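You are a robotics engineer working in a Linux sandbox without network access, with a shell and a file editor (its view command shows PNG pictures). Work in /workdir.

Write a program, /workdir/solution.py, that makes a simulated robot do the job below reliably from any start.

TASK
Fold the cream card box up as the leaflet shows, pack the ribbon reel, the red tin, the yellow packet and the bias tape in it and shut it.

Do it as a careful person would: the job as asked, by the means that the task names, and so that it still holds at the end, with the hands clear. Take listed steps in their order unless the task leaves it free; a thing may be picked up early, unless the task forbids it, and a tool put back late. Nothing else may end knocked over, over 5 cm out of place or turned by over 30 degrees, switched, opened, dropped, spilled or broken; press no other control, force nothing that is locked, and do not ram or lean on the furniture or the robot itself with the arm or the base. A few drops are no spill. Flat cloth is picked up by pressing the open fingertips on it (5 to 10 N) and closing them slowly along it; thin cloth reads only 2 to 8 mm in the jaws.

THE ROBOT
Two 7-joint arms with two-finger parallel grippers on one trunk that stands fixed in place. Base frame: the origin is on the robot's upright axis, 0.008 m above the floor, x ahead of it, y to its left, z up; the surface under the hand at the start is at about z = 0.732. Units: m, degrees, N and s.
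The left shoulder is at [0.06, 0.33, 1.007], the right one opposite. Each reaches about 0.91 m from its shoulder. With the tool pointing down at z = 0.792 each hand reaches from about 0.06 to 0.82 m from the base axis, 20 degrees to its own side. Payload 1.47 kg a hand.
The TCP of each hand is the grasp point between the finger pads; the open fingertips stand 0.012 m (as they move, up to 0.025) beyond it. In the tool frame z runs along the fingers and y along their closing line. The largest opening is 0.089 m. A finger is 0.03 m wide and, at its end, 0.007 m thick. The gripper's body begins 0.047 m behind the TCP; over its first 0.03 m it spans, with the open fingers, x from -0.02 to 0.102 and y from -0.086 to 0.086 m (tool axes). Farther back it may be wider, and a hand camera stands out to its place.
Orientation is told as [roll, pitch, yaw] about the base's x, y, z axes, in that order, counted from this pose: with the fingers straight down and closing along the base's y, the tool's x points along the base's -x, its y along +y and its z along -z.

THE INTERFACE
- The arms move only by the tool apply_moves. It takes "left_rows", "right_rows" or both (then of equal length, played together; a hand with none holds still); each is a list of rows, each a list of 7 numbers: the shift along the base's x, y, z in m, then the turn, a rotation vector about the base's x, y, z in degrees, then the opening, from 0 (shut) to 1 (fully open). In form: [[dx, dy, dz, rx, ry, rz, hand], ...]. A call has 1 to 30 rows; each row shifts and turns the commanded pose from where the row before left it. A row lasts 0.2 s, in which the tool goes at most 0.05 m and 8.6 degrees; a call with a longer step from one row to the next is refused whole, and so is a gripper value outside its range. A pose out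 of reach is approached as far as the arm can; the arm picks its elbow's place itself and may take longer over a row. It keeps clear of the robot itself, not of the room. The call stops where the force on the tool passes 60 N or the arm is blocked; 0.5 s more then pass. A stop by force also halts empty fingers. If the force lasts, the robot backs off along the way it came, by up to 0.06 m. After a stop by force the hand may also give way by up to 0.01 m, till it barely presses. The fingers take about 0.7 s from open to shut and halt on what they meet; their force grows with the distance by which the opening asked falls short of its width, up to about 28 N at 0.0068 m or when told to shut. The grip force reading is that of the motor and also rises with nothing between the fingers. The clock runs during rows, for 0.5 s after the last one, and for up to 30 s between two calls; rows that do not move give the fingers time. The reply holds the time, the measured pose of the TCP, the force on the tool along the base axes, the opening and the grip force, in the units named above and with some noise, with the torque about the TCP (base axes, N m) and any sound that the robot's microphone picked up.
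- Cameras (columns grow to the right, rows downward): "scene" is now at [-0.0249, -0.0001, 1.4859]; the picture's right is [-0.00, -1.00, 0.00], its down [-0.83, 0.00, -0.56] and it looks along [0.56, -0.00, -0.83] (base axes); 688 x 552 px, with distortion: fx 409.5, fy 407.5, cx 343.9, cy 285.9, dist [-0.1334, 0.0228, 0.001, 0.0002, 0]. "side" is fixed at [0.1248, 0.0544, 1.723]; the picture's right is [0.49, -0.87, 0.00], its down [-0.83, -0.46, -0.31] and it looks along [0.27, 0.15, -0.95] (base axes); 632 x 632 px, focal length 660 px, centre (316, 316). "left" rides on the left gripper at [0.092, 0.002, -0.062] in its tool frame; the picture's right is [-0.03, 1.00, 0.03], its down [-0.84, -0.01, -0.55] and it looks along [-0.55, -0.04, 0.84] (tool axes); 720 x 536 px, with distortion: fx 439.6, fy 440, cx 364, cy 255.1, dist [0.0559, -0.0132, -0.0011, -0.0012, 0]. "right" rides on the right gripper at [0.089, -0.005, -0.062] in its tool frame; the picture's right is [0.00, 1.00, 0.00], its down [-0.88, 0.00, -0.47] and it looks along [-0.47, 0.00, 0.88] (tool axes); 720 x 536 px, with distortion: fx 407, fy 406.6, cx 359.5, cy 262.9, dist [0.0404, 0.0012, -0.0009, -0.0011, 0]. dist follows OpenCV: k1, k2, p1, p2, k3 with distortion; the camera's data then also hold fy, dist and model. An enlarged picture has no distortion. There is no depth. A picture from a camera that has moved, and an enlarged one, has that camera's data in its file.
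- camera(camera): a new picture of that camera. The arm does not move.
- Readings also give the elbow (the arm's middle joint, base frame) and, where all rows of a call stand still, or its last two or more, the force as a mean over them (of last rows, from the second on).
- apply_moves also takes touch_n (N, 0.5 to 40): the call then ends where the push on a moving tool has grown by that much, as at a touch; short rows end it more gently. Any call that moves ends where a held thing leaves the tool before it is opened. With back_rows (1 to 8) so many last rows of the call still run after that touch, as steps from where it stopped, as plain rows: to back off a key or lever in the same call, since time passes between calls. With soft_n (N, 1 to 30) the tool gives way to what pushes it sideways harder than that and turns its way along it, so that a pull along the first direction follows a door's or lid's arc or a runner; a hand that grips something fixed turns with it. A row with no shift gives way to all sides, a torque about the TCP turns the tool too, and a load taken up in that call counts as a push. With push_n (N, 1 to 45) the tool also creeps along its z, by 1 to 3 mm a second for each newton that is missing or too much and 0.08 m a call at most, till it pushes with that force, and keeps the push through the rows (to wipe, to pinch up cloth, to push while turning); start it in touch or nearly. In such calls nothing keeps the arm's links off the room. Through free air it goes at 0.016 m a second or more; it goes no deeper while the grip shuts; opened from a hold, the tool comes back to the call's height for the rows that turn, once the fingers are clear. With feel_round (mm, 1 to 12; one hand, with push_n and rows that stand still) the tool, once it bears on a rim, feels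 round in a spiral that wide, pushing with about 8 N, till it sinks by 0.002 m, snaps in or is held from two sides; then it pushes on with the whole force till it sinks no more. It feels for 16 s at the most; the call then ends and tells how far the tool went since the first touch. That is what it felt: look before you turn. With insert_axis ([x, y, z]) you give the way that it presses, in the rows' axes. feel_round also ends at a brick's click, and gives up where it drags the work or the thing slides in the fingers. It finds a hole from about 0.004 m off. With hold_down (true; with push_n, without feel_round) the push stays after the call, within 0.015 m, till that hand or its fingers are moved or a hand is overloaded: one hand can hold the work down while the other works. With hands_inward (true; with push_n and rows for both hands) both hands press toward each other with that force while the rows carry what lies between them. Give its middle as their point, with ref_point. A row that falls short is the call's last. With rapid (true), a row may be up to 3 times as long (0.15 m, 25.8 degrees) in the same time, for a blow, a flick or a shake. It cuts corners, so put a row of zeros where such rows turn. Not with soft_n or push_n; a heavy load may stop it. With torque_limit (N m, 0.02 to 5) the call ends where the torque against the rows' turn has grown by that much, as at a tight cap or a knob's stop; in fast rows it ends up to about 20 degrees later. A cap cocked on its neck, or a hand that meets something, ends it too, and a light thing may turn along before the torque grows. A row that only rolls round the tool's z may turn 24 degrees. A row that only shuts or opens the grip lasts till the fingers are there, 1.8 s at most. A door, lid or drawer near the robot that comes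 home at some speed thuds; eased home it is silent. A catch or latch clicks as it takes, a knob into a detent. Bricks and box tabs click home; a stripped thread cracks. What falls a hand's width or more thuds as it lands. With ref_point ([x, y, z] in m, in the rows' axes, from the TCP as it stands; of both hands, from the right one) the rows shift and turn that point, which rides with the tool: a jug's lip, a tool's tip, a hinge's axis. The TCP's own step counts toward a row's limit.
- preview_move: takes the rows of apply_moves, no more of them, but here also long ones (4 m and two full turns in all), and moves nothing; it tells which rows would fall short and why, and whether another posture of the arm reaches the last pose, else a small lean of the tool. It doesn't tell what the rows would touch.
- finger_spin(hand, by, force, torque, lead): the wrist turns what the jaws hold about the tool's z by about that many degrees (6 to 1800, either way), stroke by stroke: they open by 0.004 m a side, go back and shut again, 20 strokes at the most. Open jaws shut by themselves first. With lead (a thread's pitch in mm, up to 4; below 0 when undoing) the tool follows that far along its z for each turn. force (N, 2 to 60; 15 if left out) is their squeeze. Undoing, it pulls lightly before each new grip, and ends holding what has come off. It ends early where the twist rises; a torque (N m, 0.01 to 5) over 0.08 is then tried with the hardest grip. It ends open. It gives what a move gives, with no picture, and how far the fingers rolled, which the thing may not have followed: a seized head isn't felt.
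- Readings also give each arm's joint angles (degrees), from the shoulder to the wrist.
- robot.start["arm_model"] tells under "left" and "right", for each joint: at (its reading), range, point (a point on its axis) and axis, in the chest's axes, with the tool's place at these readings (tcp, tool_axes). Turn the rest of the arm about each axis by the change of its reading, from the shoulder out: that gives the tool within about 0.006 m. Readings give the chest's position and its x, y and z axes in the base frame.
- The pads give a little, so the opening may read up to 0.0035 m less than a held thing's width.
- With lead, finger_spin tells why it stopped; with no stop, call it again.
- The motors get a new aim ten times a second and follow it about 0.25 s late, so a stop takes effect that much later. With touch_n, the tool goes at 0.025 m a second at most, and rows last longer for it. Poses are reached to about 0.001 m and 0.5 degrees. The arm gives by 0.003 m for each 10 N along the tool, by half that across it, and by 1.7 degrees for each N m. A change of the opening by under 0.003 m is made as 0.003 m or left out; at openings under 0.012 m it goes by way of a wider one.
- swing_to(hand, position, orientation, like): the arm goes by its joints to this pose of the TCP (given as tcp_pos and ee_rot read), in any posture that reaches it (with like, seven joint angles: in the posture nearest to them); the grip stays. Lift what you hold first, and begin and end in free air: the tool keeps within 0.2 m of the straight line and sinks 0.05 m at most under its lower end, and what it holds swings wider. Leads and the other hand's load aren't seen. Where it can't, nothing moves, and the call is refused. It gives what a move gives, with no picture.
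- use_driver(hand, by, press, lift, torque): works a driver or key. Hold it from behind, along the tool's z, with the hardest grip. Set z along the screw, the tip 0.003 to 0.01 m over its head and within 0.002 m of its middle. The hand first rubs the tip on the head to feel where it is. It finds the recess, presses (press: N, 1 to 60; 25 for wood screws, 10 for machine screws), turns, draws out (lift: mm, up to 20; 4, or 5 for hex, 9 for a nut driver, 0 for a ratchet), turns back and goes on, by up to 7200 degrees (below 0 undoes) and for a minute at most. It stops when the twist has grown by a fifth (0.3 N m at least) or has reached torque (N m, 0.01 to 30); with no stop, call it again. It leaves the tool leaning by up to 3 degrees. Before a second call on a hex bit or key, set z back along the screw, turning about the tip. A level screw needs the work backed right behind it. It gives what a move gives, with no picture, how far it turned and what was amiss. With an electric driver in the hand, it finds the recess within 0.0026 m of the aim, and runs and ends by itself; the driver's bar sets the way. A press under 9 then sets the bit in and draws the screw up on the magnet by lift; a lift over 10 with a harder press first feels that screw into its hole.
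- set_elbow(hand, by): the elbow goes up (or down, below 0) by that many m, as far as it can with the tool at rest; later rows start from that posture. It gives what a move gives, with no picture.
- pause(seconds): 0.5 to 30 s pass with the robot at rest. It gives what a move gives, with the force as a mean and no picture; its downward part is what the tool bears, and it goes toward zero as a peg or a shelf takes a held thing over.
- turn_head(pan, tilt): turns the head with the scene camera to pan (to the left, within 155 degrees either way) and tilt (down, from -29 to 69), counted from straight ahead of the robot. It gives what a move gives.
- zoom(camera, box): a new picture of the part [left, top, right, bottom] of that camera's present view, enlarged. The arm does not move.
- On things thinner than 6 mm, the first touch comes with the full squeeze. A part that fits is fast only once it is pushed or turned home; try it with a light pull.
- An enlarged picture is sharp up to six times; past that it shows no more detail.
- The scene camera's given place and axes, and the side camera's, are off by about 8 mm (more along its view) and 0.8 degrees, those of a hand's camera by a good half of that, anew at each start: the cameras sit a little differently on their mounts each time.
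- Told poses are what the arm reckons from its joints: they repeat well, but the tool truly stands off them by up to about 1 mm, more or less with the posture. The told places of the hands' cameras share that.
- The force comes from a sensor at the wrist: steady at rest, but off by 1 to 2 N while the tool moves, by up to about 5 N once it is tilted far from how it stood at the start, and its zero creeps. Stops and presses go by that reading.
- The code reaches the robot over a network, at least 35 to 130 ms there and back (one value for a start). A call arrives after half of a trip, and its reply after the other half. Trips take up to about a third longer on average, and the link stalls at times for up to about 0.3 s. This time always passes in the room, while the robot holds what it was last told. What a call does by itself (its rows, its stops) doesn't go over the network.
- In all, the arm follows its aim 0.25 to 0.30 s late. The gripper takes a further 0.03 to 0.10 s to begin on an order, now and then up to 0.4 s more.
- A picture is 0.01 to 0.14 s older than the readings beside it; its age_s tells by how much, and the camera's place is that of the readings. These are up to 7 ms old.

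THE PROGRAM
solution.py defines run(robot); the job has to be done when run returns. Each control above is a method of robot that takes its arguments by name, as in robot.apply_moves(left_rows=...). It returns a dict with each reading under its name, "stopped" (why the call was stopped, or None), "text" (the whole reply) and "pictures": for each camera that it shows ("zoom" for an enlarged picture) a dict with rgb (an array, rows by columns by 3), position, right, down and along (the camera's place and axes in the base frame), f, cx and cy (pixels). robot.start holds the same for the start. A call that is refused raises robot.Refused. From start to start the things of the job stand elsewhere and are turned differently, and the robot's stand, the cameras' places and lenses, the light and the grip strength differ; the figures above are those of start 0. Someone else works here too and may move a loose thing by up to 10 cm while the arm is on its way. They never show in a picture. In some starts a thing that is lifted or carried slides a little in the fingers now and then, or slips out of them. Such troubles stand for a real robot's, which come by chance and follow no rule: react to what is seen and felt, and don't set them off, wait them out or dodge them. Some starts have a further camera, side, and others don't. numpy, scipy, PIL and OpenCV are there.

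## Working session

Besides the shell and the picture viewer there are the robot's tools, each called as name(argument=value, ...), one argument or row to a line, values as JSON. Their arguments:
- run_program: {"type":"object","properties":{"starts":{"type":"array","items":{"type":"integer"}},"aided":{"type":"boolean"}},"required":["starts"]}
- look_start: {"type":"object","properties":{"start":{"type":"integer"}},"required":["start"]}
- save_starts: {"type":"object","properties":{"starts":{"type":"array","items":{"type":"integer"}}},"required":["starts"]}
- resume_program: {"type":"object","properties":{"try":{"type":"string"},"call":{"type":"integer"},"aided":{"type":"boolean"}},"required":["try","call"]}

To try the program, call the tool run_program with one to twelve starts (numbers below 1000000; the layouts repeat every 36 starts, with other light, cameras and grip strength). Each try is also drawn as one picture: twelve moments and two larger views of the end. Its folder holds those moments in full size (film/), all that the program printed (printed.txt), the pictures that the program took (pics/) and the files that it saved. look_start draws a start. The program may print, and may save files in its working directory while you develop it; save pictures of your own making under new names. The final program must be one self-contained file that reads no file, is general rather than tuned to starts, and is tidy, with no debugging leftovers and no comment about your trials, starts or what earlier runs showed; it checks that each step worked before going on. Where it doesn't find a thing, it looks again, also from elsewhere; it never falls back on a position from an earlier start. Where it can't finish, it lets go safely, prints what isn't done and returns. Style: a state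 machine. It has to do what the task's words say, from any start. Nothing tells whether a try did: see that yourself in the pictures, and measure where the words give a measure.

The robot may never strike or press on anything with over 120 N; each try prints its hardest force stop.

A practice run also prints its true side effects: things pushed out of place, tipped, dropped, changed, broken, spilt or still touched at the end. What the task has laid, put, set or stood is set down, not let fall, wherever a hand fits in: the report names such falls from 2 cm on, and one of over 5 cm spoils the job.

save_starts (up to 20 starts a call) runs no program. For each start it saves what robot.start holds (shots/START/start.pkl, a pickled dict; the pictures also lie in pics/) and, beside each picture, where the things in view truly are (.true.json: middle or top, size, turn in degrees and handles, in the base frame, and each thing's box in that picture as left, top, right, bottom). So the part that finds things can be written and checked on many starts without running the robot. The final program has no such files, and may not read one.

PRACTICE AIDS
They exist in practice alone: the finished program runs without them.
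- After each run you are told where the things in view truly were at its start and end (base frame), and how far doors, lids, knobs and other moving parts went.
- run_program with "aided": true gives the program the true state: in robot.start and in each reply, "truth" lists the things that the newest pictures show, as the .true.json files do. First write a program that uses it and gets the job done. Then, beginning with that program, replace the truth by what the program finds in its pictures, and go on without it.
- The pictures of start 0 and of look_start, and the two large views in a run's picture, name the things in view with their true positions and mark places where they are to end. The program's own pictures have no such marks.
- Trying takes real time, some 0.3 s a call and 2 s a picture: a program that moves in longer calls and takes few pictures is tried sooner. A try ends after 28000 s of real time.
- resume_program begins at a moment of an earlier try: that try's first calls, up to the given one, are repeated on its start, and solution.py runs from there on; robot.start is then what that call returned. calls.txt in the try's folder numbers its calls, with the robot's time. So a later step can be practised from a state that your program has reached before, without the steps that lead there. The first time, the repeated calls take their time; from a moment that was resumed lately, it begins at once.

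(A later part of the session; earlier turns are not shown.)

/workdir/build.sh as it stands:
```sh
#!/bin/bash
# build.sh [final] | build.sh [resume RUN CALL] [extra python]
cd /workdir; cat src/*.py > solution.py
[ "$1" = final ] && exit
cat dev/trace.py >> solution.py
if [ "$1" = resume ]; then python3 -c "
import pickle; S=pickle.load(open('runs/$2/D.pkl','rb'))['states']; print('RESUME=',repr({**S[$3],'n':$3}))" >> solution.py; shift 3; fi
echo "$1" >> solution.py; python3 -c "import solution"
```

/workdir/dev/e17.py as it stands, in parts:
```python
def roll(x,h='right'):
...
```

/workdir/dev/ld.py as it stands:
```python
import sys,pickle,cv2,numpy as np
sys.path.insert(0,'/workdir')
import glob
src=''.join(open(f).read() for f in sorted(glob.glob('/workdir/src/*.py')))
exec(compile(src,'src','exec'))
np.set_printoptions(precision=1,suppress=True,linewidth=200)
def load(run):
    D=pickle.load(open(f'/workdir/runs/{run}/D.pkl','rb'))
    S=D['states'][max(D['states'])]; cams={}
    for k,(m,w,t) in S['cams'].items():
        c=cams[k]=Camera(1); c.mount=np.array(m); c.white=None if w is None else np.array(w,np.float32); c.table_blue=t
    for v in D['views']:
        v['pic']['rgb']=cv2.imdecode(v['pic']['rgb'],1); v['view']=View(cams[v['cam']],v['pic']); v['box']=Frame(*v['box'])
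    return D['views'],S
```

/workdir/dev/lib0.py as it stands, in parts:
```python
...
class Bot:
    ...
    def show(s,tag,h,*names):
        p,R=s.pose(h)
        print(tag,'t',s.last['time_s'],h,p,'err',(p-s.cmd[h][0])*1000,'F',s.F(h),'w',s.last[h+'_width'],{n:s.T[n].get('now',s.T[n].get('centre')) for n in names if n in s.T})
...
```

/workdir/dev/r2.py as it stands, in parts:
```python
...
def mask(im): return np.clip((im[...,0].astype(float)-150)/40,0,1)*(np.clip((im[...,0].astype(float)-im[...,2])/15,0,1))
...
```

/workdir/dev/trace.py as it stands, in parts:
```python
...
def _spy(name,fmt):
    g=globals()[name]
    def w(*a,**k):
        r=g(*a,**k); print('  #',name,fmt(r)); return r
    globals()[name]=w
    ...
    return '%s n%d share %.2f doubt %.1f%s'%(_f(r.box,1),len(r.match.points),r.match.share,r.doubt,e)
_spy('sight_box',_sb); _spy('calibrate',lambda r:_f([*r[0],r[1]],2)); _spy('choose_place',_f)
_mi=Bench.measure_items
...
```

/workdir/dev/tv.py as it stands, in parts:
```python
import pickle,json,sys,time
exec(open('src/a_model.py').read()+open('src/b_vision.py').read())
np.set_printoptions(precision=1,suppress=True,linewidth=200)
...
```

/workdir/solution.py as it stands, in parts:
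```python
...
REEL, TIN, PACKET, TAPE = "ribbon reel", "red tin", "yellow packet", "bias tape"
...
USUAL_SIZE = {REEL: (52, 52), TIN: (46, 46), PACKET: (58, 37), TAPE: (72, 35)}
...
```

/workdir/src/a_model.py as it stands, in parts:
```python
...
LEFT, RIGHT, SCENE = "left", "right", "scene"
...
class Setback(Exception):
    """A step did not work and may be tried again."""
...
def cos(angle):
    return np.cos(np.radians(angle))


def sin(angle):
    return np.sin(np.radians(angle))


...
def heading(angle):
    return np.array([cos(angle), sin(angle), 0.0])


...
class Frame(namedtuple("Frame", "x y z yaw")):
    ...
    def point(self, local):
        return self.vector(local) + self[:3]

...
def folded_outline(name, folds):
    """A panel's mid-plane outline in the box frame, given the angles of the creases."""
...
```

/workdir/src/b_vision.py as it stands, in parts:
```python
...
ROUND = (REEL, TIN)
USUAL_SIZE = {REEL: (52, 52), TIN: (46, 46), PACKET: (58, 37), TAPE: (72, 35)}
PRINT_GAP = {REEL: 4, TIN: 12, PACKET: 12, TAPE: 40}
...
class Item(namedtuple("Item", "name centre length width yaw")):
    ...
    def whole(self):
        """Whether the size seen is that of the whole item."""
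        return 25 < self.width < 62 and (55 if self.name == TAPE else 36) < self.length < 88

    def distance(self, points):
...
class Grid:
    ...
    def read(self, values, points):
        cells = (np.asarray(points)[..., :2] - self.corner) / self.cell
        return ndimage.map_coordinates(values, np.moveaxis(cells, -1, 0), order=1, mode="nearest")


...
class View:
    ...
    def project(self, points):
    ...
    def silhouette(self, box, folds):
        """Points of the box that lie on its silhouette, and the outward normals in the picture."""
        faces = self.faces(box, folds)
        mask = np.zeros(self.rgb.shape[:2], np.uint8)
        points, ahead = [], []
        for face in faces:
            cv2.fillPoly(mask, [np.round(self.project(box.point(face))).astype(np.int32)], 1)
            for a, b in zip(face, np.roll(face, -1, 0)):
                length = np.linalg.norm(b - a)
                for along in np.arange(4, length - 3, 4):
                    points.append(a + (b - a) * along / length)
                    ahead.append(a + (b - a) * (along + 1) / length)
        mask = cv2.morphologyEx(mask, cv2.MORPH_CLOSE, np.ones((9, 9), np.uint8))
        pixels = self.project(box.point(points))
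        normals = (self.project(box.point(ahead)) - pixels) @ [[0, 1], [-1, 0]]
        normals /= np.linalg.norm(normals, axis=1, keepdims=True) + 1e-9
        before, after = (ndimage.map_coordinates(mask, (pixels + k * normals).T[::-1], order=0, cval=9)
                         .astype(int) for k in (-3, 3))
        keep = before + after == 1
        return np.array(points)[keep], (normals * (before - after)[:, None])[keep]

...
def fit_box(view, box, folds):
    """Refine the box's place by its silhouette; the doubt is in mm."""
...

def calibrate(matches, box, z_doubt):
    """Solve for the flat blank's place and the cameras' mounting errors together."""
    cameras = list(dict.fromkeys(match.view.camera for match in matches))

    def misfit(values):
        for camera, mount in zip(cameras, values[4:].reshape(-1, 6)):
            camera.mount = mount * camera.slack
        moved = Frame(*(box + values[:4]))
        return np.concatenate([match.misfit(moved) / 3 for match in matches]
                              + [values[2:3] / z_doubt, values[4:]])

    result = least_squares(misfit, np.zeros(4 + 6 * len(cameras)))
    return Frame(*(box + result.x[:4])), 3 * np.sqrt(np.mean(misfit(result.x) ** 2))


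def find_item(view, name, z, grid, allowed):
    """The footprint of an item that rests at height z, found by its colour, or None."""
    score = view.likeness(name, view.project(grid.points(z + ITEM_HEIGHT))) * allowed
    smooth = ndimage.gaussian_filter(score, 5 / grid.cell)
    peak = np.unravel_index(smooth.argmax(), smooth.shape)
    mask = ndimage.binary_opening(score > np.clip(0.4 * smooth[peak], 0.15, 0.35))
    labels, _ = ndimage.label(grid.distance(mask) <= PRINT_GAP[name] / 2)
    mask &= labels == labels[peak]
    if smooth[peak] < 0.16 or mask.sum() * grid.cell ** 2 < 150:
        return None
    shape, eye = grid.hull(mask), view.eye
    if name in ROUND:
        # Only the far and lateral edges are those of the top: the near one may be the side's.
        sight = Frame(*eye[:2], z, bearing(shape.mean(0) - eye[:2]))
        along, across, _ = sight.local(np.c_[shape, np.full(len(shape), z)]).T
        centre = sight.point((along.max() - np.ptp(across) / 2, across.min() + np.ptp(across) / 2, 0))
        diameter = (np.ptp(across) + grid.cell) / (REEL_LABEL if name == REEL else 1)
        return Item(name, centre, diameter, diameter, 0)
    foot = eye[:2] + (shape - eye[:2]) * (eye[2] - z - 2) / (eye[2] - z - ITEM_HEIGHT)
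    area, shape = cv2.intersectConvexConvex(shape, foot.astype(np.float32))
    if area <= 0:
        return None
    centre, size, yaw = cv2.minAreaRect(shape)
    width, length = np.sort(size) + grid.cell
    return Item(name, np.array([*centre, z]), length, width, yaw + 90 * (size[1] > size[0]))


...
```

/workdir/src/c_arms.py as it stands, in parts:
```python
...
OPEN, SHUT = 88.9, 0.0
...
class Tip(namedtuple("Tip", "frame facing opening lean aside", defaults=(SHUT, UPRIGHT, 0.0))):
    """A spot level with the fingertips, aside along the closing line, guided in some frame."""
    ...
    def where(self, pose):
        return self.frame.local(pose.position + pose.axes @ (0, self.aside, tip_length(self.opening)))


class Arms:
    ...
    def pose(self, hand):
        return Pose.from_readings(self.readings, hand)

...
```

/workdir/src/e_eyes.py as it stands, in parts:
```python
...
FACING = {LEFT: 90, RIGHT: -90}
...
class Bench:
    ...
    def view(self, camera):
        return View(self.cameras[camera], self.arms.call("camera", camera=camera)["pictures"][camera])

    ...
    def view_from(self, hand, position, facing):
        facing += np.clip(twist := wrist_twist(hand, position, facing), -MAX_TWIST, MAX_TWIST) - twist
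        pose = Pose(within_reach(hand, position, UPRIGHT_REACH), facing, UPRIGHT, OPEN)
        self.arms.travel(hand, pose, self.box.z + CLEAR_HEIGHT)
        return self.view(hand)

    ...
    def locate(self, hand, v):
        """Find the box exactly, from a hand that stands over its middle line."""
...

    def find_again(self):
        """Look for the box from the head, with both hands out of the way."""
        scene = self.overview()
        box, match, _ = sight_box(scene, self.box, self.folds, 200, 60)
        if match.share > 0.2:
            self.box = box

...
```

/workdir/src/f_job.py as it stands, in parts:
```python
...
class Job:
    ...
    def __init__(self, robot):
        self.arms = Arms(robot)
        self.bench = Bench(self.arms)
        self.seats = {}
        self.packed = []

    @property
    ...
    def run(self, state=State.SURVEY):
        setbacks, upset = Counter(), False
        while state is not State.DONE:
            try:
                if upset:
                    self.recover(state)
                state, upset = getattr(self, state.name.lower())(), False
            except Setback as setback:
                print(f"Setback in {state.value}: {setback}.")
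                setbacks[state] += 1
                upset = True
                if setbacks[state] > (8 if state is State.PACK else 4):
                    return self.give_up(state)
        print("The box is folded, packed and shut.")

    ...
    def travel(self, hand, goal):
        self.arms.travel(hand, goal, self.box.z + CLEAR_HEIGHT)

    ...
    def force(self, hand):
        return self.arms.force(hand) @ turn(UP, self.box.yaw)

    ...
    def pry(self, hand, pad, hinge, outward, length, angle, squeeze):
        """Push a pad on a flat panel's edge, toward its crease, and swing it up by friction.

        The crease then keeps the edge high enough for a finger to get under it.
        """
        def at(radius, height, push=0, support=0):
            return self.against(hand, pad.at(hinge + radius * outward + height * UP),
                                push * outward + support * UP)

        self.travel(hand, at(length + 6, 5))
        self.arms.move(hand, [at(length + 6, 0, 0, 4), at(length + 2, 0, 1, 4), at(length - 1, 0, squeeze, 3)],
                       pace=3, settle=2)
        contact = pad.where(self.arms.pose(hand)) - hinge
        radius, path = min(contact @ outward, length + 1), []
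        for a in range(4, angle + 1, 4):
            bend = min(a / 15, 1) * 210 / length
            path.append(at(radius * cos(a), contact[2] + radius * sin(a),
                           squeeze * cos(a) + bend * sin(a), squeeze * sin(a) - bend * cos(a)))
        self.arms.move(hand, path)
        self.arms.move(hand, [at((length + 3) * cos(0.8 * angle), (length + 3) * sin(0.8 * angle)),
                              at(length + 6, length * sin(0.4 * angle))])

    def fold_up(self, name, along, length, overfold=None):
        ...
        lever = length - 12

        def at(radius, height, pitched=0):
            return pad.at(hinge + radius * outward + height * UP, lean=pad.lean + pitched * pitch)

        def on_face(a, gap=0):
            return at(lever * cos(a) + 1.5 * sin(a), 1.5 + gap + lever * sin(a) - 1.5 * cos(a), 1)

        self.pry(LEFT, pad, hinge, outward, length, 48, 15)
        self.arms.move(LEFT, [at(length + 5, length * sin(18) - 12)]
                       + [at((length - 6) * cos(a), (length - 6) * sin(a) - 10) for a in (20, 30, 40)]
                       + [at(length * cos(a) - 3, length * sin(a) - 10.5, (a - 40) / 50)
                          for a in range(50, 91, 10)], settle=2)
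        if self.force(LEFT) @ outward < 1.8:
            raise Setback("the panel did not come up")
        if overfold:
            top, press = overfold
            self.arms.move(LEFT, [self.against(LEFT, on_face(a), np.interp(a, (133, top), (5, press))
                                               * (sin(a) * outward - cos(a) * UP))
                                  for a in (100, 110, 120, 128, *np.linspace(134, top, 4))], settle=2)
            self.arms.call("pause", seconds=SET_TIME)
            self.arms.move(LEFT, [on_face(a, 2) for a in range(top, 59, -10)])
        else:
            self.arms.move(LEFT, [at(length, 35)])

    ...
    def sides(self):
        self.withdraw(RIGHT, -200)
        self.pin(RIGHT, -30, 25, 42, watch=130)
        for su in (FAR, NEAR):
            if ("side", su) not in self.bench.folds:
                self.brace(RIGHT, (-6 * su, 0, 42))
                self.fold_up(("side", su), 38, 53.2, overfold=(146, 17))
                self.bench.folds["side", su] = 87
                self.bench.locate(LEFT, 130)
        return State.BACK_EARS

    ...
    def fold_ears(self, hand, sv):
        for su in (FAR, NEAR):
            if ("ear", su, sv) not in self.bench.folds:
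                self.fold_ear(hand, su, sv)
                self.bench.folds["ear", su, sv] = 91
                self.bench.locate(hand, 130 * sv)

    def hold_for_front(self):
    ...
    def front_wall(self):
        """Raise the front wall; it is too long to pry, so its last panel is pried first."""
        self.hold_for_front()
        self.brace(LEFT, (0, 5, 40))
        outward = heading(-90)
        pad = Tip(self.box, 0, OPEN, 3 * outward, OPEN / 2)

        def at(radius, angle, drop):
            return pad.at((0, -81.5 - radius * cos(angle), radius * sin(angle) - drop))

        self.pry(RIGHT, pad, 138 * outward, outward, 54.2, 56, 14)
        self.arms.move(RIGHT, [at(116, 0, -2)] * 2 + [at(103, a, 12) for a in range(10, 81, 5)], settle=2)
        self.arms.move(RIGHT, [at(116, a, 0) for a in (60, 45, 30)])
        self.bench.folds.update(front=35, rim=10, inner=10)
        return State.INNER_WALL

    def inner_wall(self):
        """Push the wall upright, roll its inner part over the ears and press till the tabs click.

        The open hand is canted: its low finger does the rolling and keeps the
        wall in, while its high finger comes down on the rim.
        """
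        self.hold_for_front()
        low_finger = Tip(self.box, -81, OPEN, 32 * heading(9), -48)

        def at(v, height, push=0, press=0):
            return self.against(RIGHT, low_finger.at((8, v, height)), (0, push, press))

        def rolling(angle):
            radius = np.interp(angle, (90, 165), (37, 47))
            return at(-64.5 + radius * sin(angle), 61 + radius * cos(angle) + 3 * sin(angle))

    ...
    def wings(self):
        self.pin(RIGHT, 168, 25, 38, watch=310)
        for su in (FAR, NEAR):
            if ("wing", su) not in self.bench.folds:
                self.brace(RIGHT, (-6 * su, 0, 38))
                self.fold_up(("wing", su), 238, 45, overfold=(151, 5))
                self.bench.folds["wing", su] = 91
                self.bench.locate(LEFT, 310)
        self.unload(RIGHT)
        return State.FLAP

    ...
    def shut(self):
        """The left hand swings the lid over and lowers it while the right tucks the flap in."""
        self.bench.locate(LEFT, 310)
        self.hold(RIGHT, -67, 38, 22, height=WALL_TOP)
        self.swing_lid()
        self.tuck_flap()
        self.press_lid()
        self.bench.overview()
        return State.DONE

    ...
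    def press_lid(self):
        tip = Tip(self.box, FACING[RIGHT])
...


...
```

View /workdir/m.png

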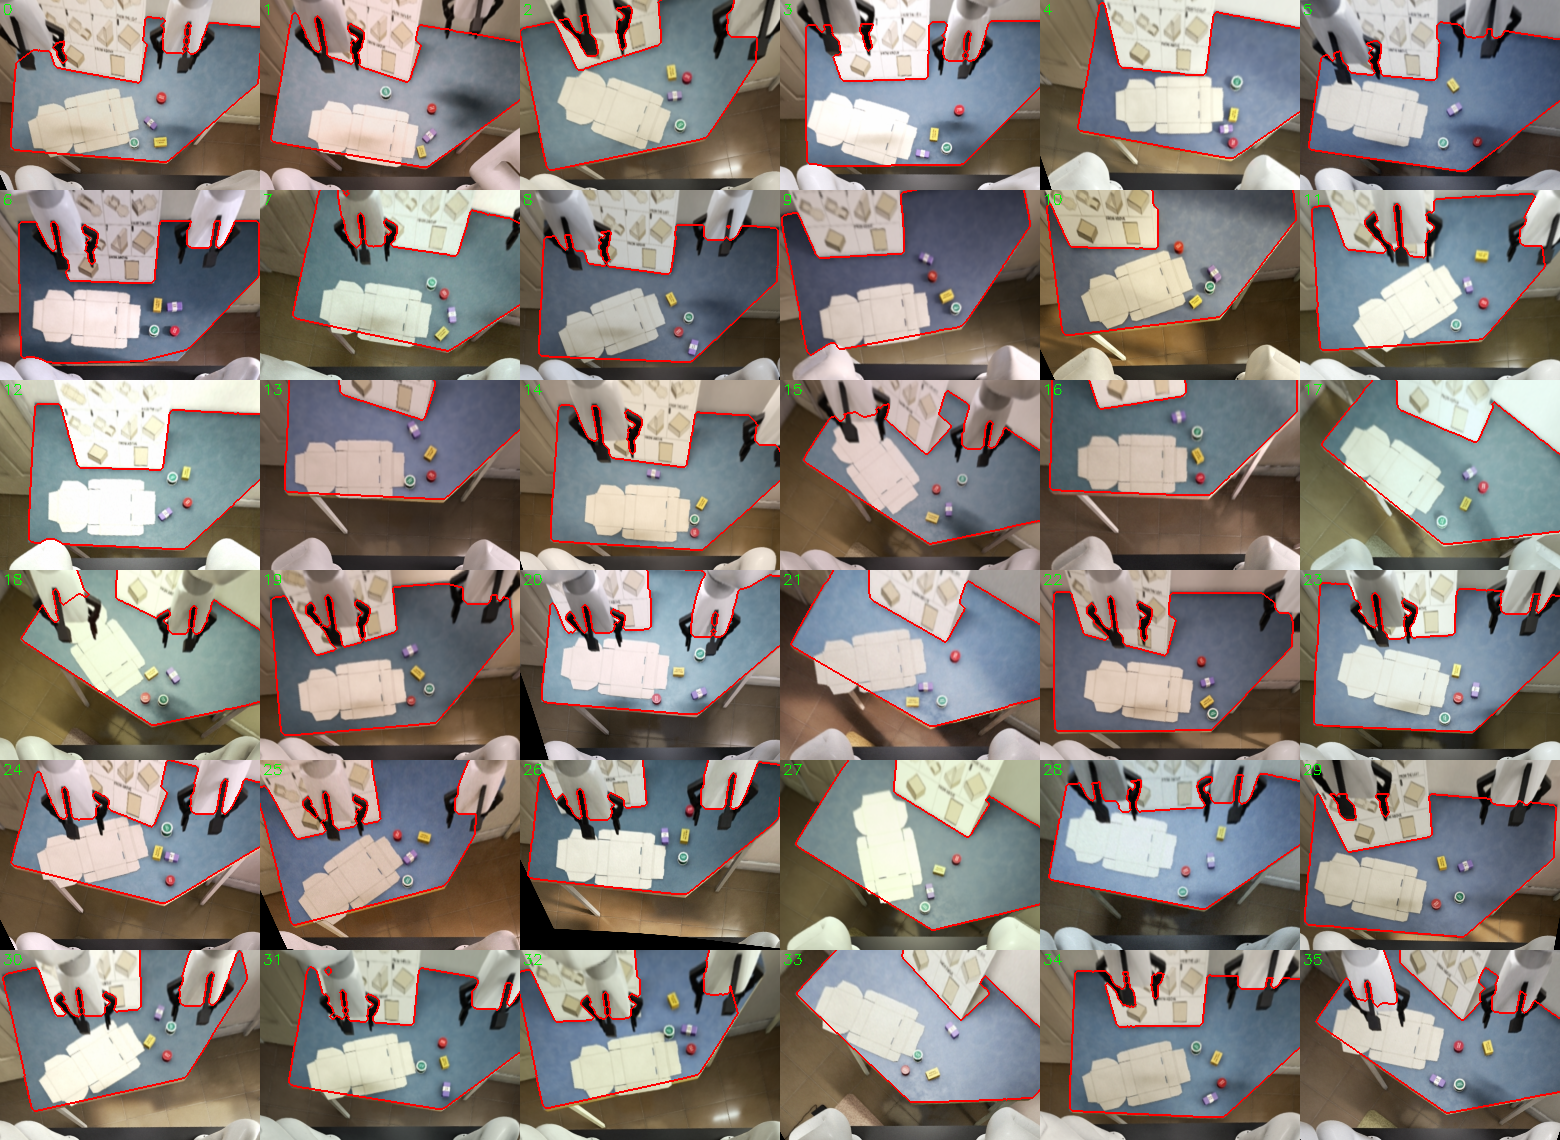

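```bash
cd /workdir && cat > /tmp/t.py <<'E'
exec(open('/workdir/dev/ld.py').read())
from PIL import Image
ims=[]
for run in ('058_start3','058_start22'):
    V,S=load(run); last={}
    for v in V:
        for w in ('back_ears','front_ears','flap','pack'):
            if w in v['where'] and 'locate' in v['where']: last[w]=v
    for w,v in last.items(): ims.append(cv2.resize(v['pic']['rgb'],(540,402),interpolation=cv2.INTER_AREA)); print(run,w,v['n'])
Image.fromarray(np.vstack([np.hstack(ims[i:i+2]) for i in (0,4,2)])).save('/workdir/m.png')
E
python3 /tmp/t.py
```

```text
058_start3 back_ears 92
058_start3 front_ears 118
058_start3 flap 202
058_start3 pack 206
058_start22 back_ears 64
058_start22 front_ears 90
```

View /workdir/m.png

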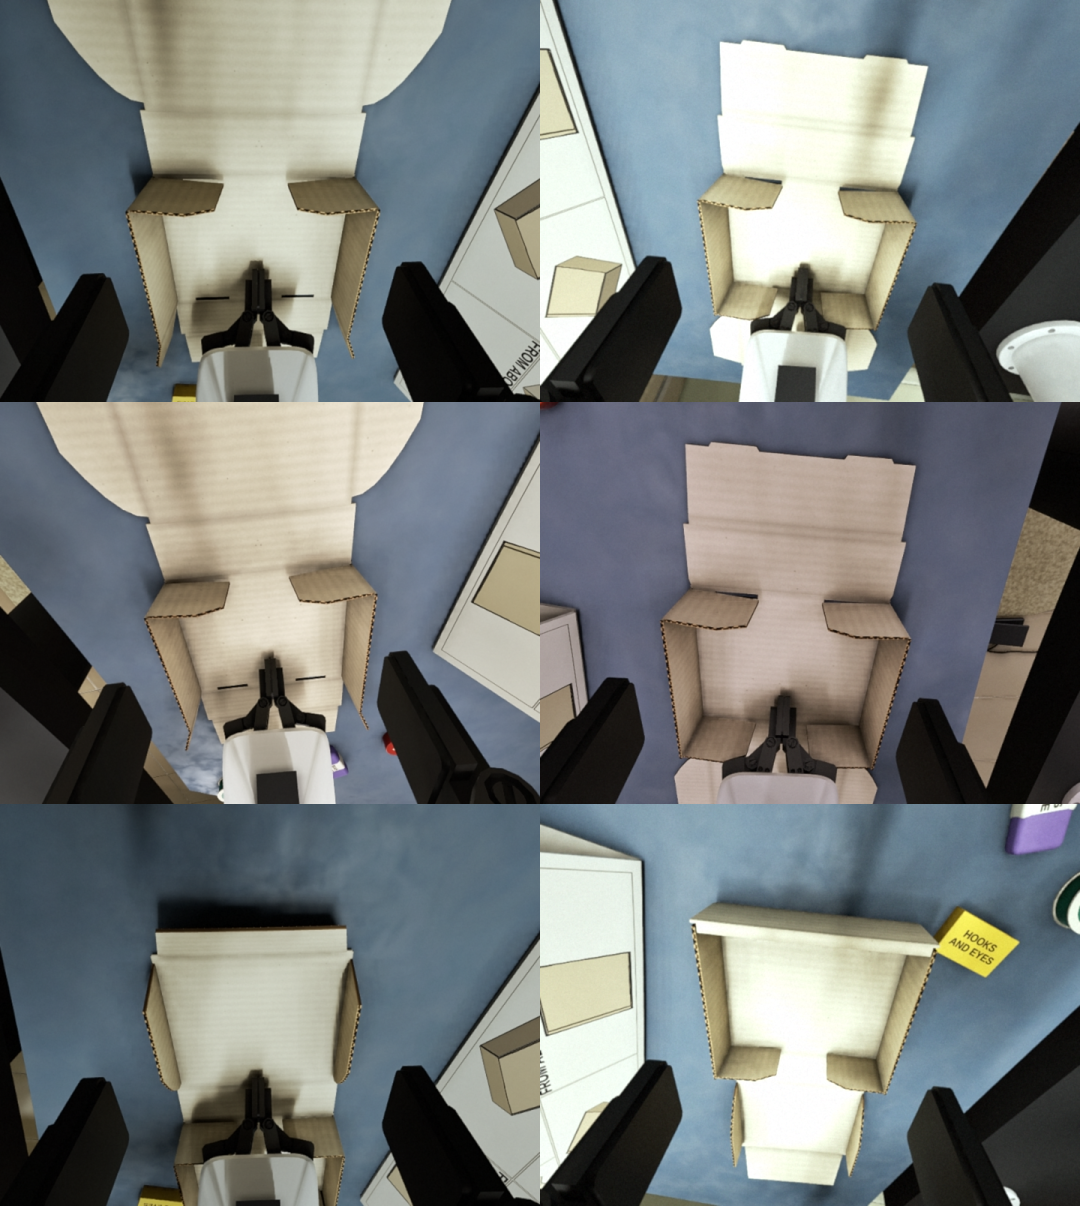

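```bash
cd /workdir && python3 - <<'E'
p='src/b_vision.py'; s=open(p).read()
s=s.replace('''def calibrate(matches''','''def measure_fold(view, box, folds, name):
    """A raised panel's angle, by the dark line of its cut top edge; None if that does not show."""
    blue = np.log(view.rgb[..., 2])
    darkness = cv2.GaussianBlur(cv2.morphologyEx(blue, cv2.MORPH_BLACKHAT, np.ones((13, 13))), (0, 0), 1.2)
    angles, scores = np.arange(30, 126), []
    for angle in angles:
        points, _ = along_outline(folded_outline(name, {**folds, name: angle}))
        pixels = view.project(box.point(points[points[:, 2] > 0.9 * points[:, 2].max()]))
        scores.append(np.percentile(ndimage.map_coordinates(darkness, pixels.T[::-1], order=1), 40))
    measure_fold.score = max(scores)
    return angles[np.argmax(scores)] if max(scores) > 0.2 else None


def calibrate(matches''')
s=s.replace('''        points, ahead = [], []
        for face in faces:
            cv2.fillPoly(mask, [np.round(self.project(box.point(face))).astype(np.int32)], 1)
            for a, b in zip(face, np.roll(face, -1, 0)):
                length = np.linalg.norm(b - a)
                for along in np.arange(4, length - 3, 4):
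                    points.append(a + (b - a) * along / length)
                    ahead.append(a + (b - a) * (along + 1) / length)
''','''        for face in faces:
            cv2.fillPoly(mask, [np.round(self.project(box.point(face))).astype(np.int32)], 1)
        points, tangents = np.concatenate([along_outline(face) for face in faces], axis=1)
''')
s=s.replace("self.project(box.point(ahead))","self.project(box.point(points + tangents))").replace("np.array(points)[keep]","points[keep]")
open(p,'w').write(s)
p='src/a_model.py'; s=open(p).read()
s+='''

def along_outline(outline):
    """Points every 4 mm along an outline, clear of its corners, and its direction at each."""
    samples = []
    for corner, edge in zip(outline, np.roll(outline, -1, 0) - outline):
        length = np.linalg.norm(edge)
        samples += [(corner + edge * along / length, edge / length) for along in np.arange(4, length - 3, 4)]
    return np.swapaxes(samples, 0, 1)
'''
open(p,'w').write(s)
E
cat > dev/tfold.py <<'E'
exec(open('/workdir/dev/ld.py').read())
from collections import defaultdict
import time
N={('side',1):'right side',('side',-1):'left side',('wing',1):'right lid wing',('wing',-1):'left lid wing','flap':'lid flap'}
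for su,a in((1,'right'),(-1,'left')):
    for sv,b in((1,'back'),(-1,'front')): N['ear',su,sv]=f'{a} {b} ear'
W={'sides':[('side',1),('side',-1)],'back_ears':[('ear',1,1),('ear',-1,1)],'front_ears':[('ear',1,-1),('ear',-1,-1)],'wings':[('wing',1),('wing',-1)],'flap':['flap']}
E=defaultdict(list); pat=sys.argv[1] if len(sys.argv)>1 else '05[5-9]*'
for d in sorted(glob.glob(f'/workdir/runs/{pat}/D.pkl')):
    run=d.split('/')[-2]; V,S=load(run)
    for v in V:
        if 'locate' not in v['where']: continue
        for w in set(v['where'])&set(W):
            box=fit_box(v['view'],v['box'],v['folds']).box
            for n in W[w]:
                a=measure_fold(v['view'],box,v['folds'],n); t=v['truth']['cream card box '+N[n]]['now']
                E[w].append('%.0f>%s(%.2f)'%(t,a,measure_fold.score))
for k,e in E.items(): print(k,*sorted(e))
E
time python3 dev/tfold.py
```

```text
sides -0>None(0.08) 0>None(0.05) 0>None(0.05) 0>None(0.06) 0>None(0.06) 0>None(0.06) 0>None(0.07) 0>None(0.07) 0>None(0.08) 0>None(0.08) 0>None(0.08) 0>None(0.09) 0>None(0.10) 0>None(0.10) 0>None(0.10) 0>None(0.10) 0>None(0.10) 0>None(0.10) 0>None(0.10) 0>None(0.11) 87>86(0.36) 87>87(0.34) 87>87(0.39) 88>108(0.28) 88>109(0.30) 88>109(0.39) 88>87(0.50) 88>87(0.53) 88>88(0.38) 88>88(0.44) 90>110(0.38) 90>90(0.27)
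back_ears -13>None(0.08) -13>None(0.09) -14>None(0.08) -20>None(0.08) 101>103(0.45) 101>103(0.45) 91>92(0.39) 92>92(0.27) 92>92(0.30) 92>94(0.21) 92>94(0.24) 92>94(0.32) 92>94(0.33) 94>94(0.37) 94>94(0.40) 98>102(0.31)
front_ears -13>None(0.08) -13>None(0.08) -14>None(0.08) -20>None(0.11) 91>91(0.25) 91>91(0.29) 91>92(0.50) 91>None(0.09) 92>93(0.36) 92>94(0.32) 92>95(0.34) 92>95(0.35) 92>None(0.12) 92>None(0.12) 93>None(0.16) 93>None(0.17)
wings 0>None(0.04) 0>None(0.04) 0>None(0.05) 0>None(0.05) 0>None(0.05) 0>None(0.06) 0>None(0.06) 0>None(0.06) 0>None(0.07) 0>None(0.07) 0>None(0.09) 0>None(0.09) 0>None(0.09) 0>None(0.10) 0>None(0.10) 89>90(0.27) 91>91(0.37) 93>108(0.29) 93>109(0.63) 93>109(0.65) 93>110(0.37) 94>110(0.72)
flap 0>None(0.04) 0>None(0.04) 0>None(0.06) 0>None(0.06) 44>43(0.23) 47>46(0.32)
real	0m7.794s
user	0m7.715s
sys	0m0.268s
```

```bash
cd /workdir && cat > /tmp/t.py <<'E'
exec(open('/workdir/dev/ld.py').read())
from PIL import Image
ims=[]
for run,w,n in (('058_start3','sides',('side',1)),('058_start3','front_ears',('ear',1,-1)),('058_start16','front_ears',('ear',1,-1)),('058_start22','wings',('wing',1)),('055_start12','front_ears',('ear',1,-1))):
    V,S=load(run); v=[v for v in V if w in v['where']][-1]; view=v['view']; box=fit_box(view,v['box'],v['folds']).box
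    p,_=along_outline(folded_outline(n,v['folds'])); px=view.project(box.point(p[p[:,2]>.9*p[:,2].max()])); x,y=px.mean(0).astype(int)
    L=np.log(view.rgb); k=np.ones((13,13))
    d=cv2.morphologyEx(L[...,2],cv2.MORPH_BLACKHAT,k); b=cv2.morphologyEx(L[...,0]-L[...,2],cv2.MORPH_TOPHAT,k)
    rgb=v['pic']['rgb'].copy()
    for q in px[::2].round().astype(int): rgb[q[1],q[0]]=(255,0,0)
    G=lambda a:np.dstack([np.clip(a*255,0,255)]*3).astype(np.uint8)
    ims.append(np.vstack([cv2.resize(i[y-50:y+50,x-60:x+60],None,fx=2.2,fy=2.2) for i in (rgb,G(d),G(2*b))]))
Image.fromarray(np.hstack(ims)).save('/workdir/m.png')
E
python3 /tmp/t.py
```

```text
(no output)
```

View /workdir/m.png

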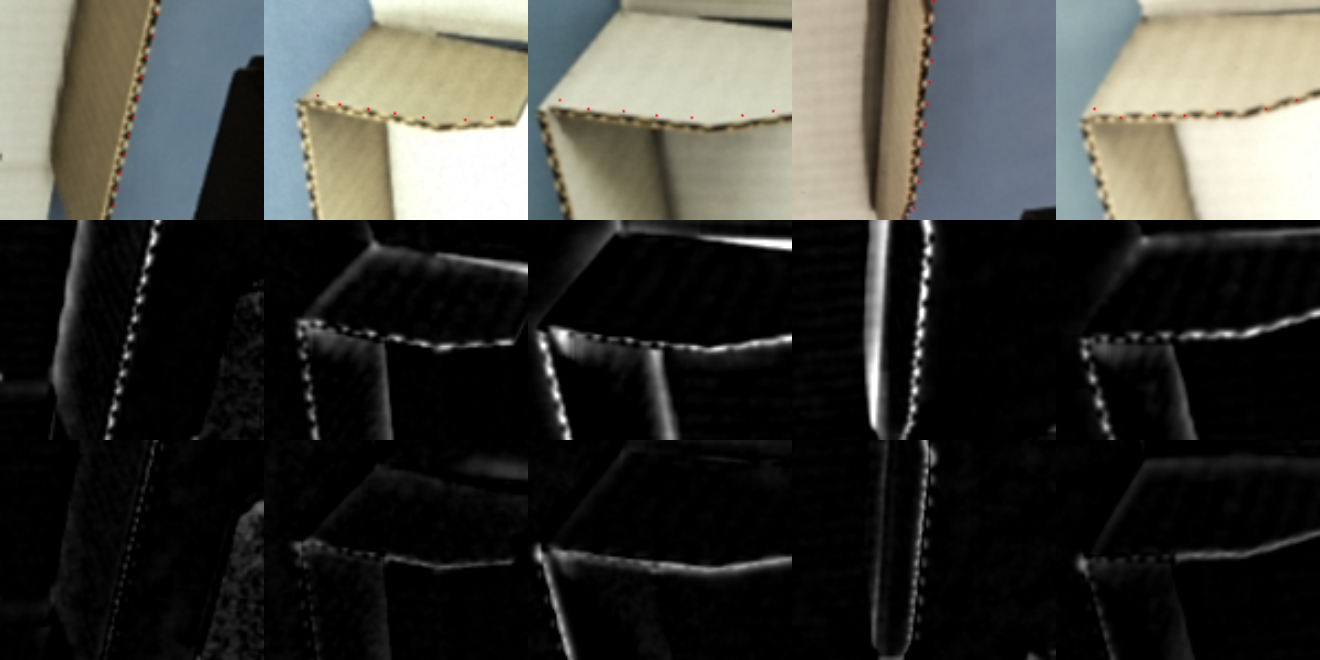

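```bash
cd /workdir && python3 - <<'E'
p='src/b_vision.py'; s=open(p).read()
a=s.index('def measure_fold'); b=s.index('def calibrate')
s=s[:a]+'''def measure_fold(view, box, folds, name):
    """A raised panel's angle, by the flutes in its cut top edge; None if they do not show."""
    flutes = np.sqrt(abs(cv2.cornerMinEigenVal(np.log(view.rgb[..., 0]), 5)))
    angles, scores = np.arange(30, 126), []
    for angle in angles:
        points, _ = along_outline(folded_outline(name, {**folds, name: angle}))
        pixels = view.project(box.point(points[points[:, 2] > 0.9 * points[:, 2].max()]))
        scores.append(np.percentile(ndimage.map_coordinates(flutes, pixels.T[::-1], order=1), 35))
    scores = ndimage.gaussian_filter1d(scores, 1)
    measure_fold.score = max(scores)*10
    return angles[scores.argmax()] if scores.max() > 0.012 else None


'''+s[b:]
open(p,'w').write(s)
E
time python3 dev/tfold.py
```

```text
sides -0>None(0.09) 0>56(0.15) 0>57(0.14) 0>60(0.12) 0>None(0.07) 0>None(0.08) 0>None(0.09) 0>None(0.09) 0>None(0.09) 0>None(0.09) 0>None(0.09) 0>None(0.09) 0>None(0.10) 0>None(0.10) 0>None(0.10) 0>None(0.11) 0>None(0.11) 0>None(0.11) 0>None(0.11) 0>None(0.12) 87>86(1.97) 87>87(1.24) 87>87(1.65) 88>87(1.42) 88>87(2.08) 88>87(2.10) 88>88(1.44) 88>88(1.51) 88>88(1.53) 88>88(1.54) 90>89(1.42) 90>89(1.45)
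back_ears -13>37(0.13) -13>42(0.13) -14>39(0.20) -20>43(0.16) 101>103(1.46) 101>104(1.35) 91>92(0.80) 92>93(0.91) 92>93(1.06) 92>93(1.28) 92>93(1.36) 92>93(1.44) 92>93(1.66) 94>94(1.43) 94>94(1.46) 98>100(1.52)
front_ears -13>None(0.05) -13>None(0.09) -14>None(0.09) -20>56(0.13) 91>92(0.60) 91>92(0.60) 91>93(0.98) 91>94(0.68) 92>93(0.81) 92>94(0.68) 92>94(0.83) 92>95(0.87) 92>96(0.78) 92>96(0.87) 93>96(0.69) 93>96(0.69)
wings 0>None(0.05) 0>None(0.05) 0>None(0.05) 0>None(0.05) 0>None(0.06) 0>None(0.06) 0>None(0.07) 0>None(0.07) 0>None(0.08) 0>None(0.08) 0>None(0.08) 0>None(0.08) 0>None(0.08) 0>None(0.09) 0>None(0.09) 89>89(1.61) 91>90(1.90) 93>92(1.49) 93>92(1.50) 93>92(1.67) 93>92(1.73) 94>93(1.81)
flap 0>None(0.03) 0>None(0.03) 0>None(0.03) 0>None(0.04) 44>43(0.41) 47>46(0.35)
real	0m7.309s
user	0m7.251s
sys	0m0.260s
```

```bash
cd /workdir && cat > dev/ed.py <<'E'
def ed(f,*pairs):
    import glob
    p=glob.glob(f'/workdir/src/{f}*.py')[0] if len(f)==1 else f; s=open(p).read()
    for a,b in zip(pairs[::2],pairs[1::2]):
        assert s.count(a)==1,(s.count(a),a)
        s=s.replace(a,b)
    open(p,'w').write(s)
def between(f,a,b,new):
    import glob
    p=glob.glob(f'/workdir/src/{f}*.py')[0] if len(f)==1 else f; s=open(p).read()
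    assert s.count(a)==1,(s.count(a),a); i=s.index(a); j=s.index(b,i+1)
    open(p,'w').write(s[:i]+new+s[j:])
E
python3 - <<'E'
exec(open('/workdir/dev/ed.py').read())
ed('b',"    measure_fold.score = max(scores)*10\n","    measure_fold.score = max(scores)*10; measure_fold.med = np.median(scores)*10\n","scores.max() > 0.012","scores.max() > 0.03",
"USUAL_SIZE = {REEL: (52, 52), TIN: (46, 46), PACKET: (58, 37), TAPE: (72, 35)}","USUAL_SIZE = {REEL: (51, 51), TIN: (45, 45), PACKET: (57, 37), TAPE: (69, 34)}",
"        return 25 < self.width < 62 and (55 if self.name == TAPE else 36) < self.length < 88\n",
"        return np.allclose((self.length, self.width), USUAL_SIZE[self.name], rtol=0.2)\n",
"    if smooth[peak] < 0.16 or mask.sum() * grid.cell ** 2 < 150:","    if smooth[peak] < 0.16 or not 150 < mask.sum() * grid.cell ** 2 < 6000:")
ed('e','''    def find_again(self):''','''    def check_fold(self, name, least, hand, v):
        """See that a panel which was folded square has stayed up."""
        self.folds[name] = 89
        view = self.locate(hand, v)
        self.folds[name] = measure_fold(view, self.box, self.folds, name)
        if self.folds[name] < least:
            raise Setback(f"the {name[0]} sprang back")

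    def find_again(self):''')
ed('b',"None if they do not show.","nought if they do not show.","> 0.03 else None","> 0.03 else 0")
ed('f',"        self.packed = []\n","        self.effort = 1.0\n",
"                state, upset = getattr","                self.effort = 1 + 0.15 * min(setbacks[state], 2)\n                state, upset = getattr",
'''        self.travel(hand, at(length + 6, 5))
''','''        squeeze *= self.effort
        self.travel(hand, at(length + 6, 5))
''',
'''        contact = pad.where(self.arms.pose(hand)) - hinge
        radius, path = min(contact @ outward, length + 1), []
''','''        height, radius, path = pad.where(self.arms.pose(hand))[2], length - 1, []
        missing = np.clip(squeeze - self.force(hand) @ outward, -3, 7)
''',
'''            path.append(at(radius * cos(a), contact[2] + radius * sin(a),
                           squeeze * cos(a) + bend * sin(a), squeeze * sin(a) - bend * cos(a)))''',
'''            path.append(at(radius * cos(a), height + radius * sin(a),
                           missing + squeeze * cos(a) + bend * sin(a), squeeze * sin(a) - bend * cos(a)))''',
"for a in range(4, angle + 1, 4):","for a in range(0, angle + 1, 4):",
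'''        self.pry(LEFT, pad, hinge, outward, length, 48, 15)
''','''        if self.bench.folds.get(name, 0) < 15:
            self.pry(LEFT, pad, hinge, outward, length, 48, 16)
        else:
            self.travel(LEFT, at(length + 6, 15))
''',
"(5, press))","(5, press * self.effort))",
'''            if ("side", su) not in self.bench.folds:''','''            if self.bench.folds.get(("side", su), 0) < 80:''',
'''                self.bench.folds["side", su] = 87
                self.bench.locate(LEFT, 130)
''','''                self.bench.check_fold(("side", su), 80, LEFT, 130)
''',
'''            if ("ear", su, sv) not in self.bench.folds:''','''            if self.bench.folds.get(("ear", su, sv), 0) < 80:''',
'''                self.bench.folds["ear", su, sv] = 91
                self.bench.locate(hand, 130 * sv)
''','''                self.bench.check_fold(("ear", su, sv), 80, hand, 130 * sv)
''',
'''            if ("wing", su) not in self.bench.folds:''','''            if self.bench.folds.get(("wing", su), 0) < 85:''',
'''                self.bench.folds["wing", su] = 91
                self.bench.locate(LEFT, 310)
''','''                self.bench.check_fold(("wing", su), 85, LEFT, 310)
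''',
'''for a in range(10, 81, 5)], settle=2)
''','''for a in range(10, 81, 5)], settle=2)
        if self.force(RIGHT) @ outward < 1:
            raise Setback("the front wall did not come up")
''',
"Tip(self.box, -81, OPEN, 32 * heading(9), -48)","Tip(self.box, -99, OPEN, 32 * heading(171), 48)","low_finger.at((8, v, height))","low_finger.at((-8, v, height))",
'''        self.press_lid()
''','''        self.press_lid()
        self.bench.view_from(RIGHT, self.box.point((0, -130, 150)), self.box.yaw + FACING[RIGHT])
''')
ed('dev/trace.py',"_spy('choose_place',_f)","_spy('choose_place',_f); _mf=measure_fold; _spy('measure_fold',lambda r:'%d (%.2f/%.2f)'%(r,getattr(measure_fold,'score',0),getattr(measure_fold,'med',0)))")
E
./build.sh "ONCE()"
```

```text
(no output)
```

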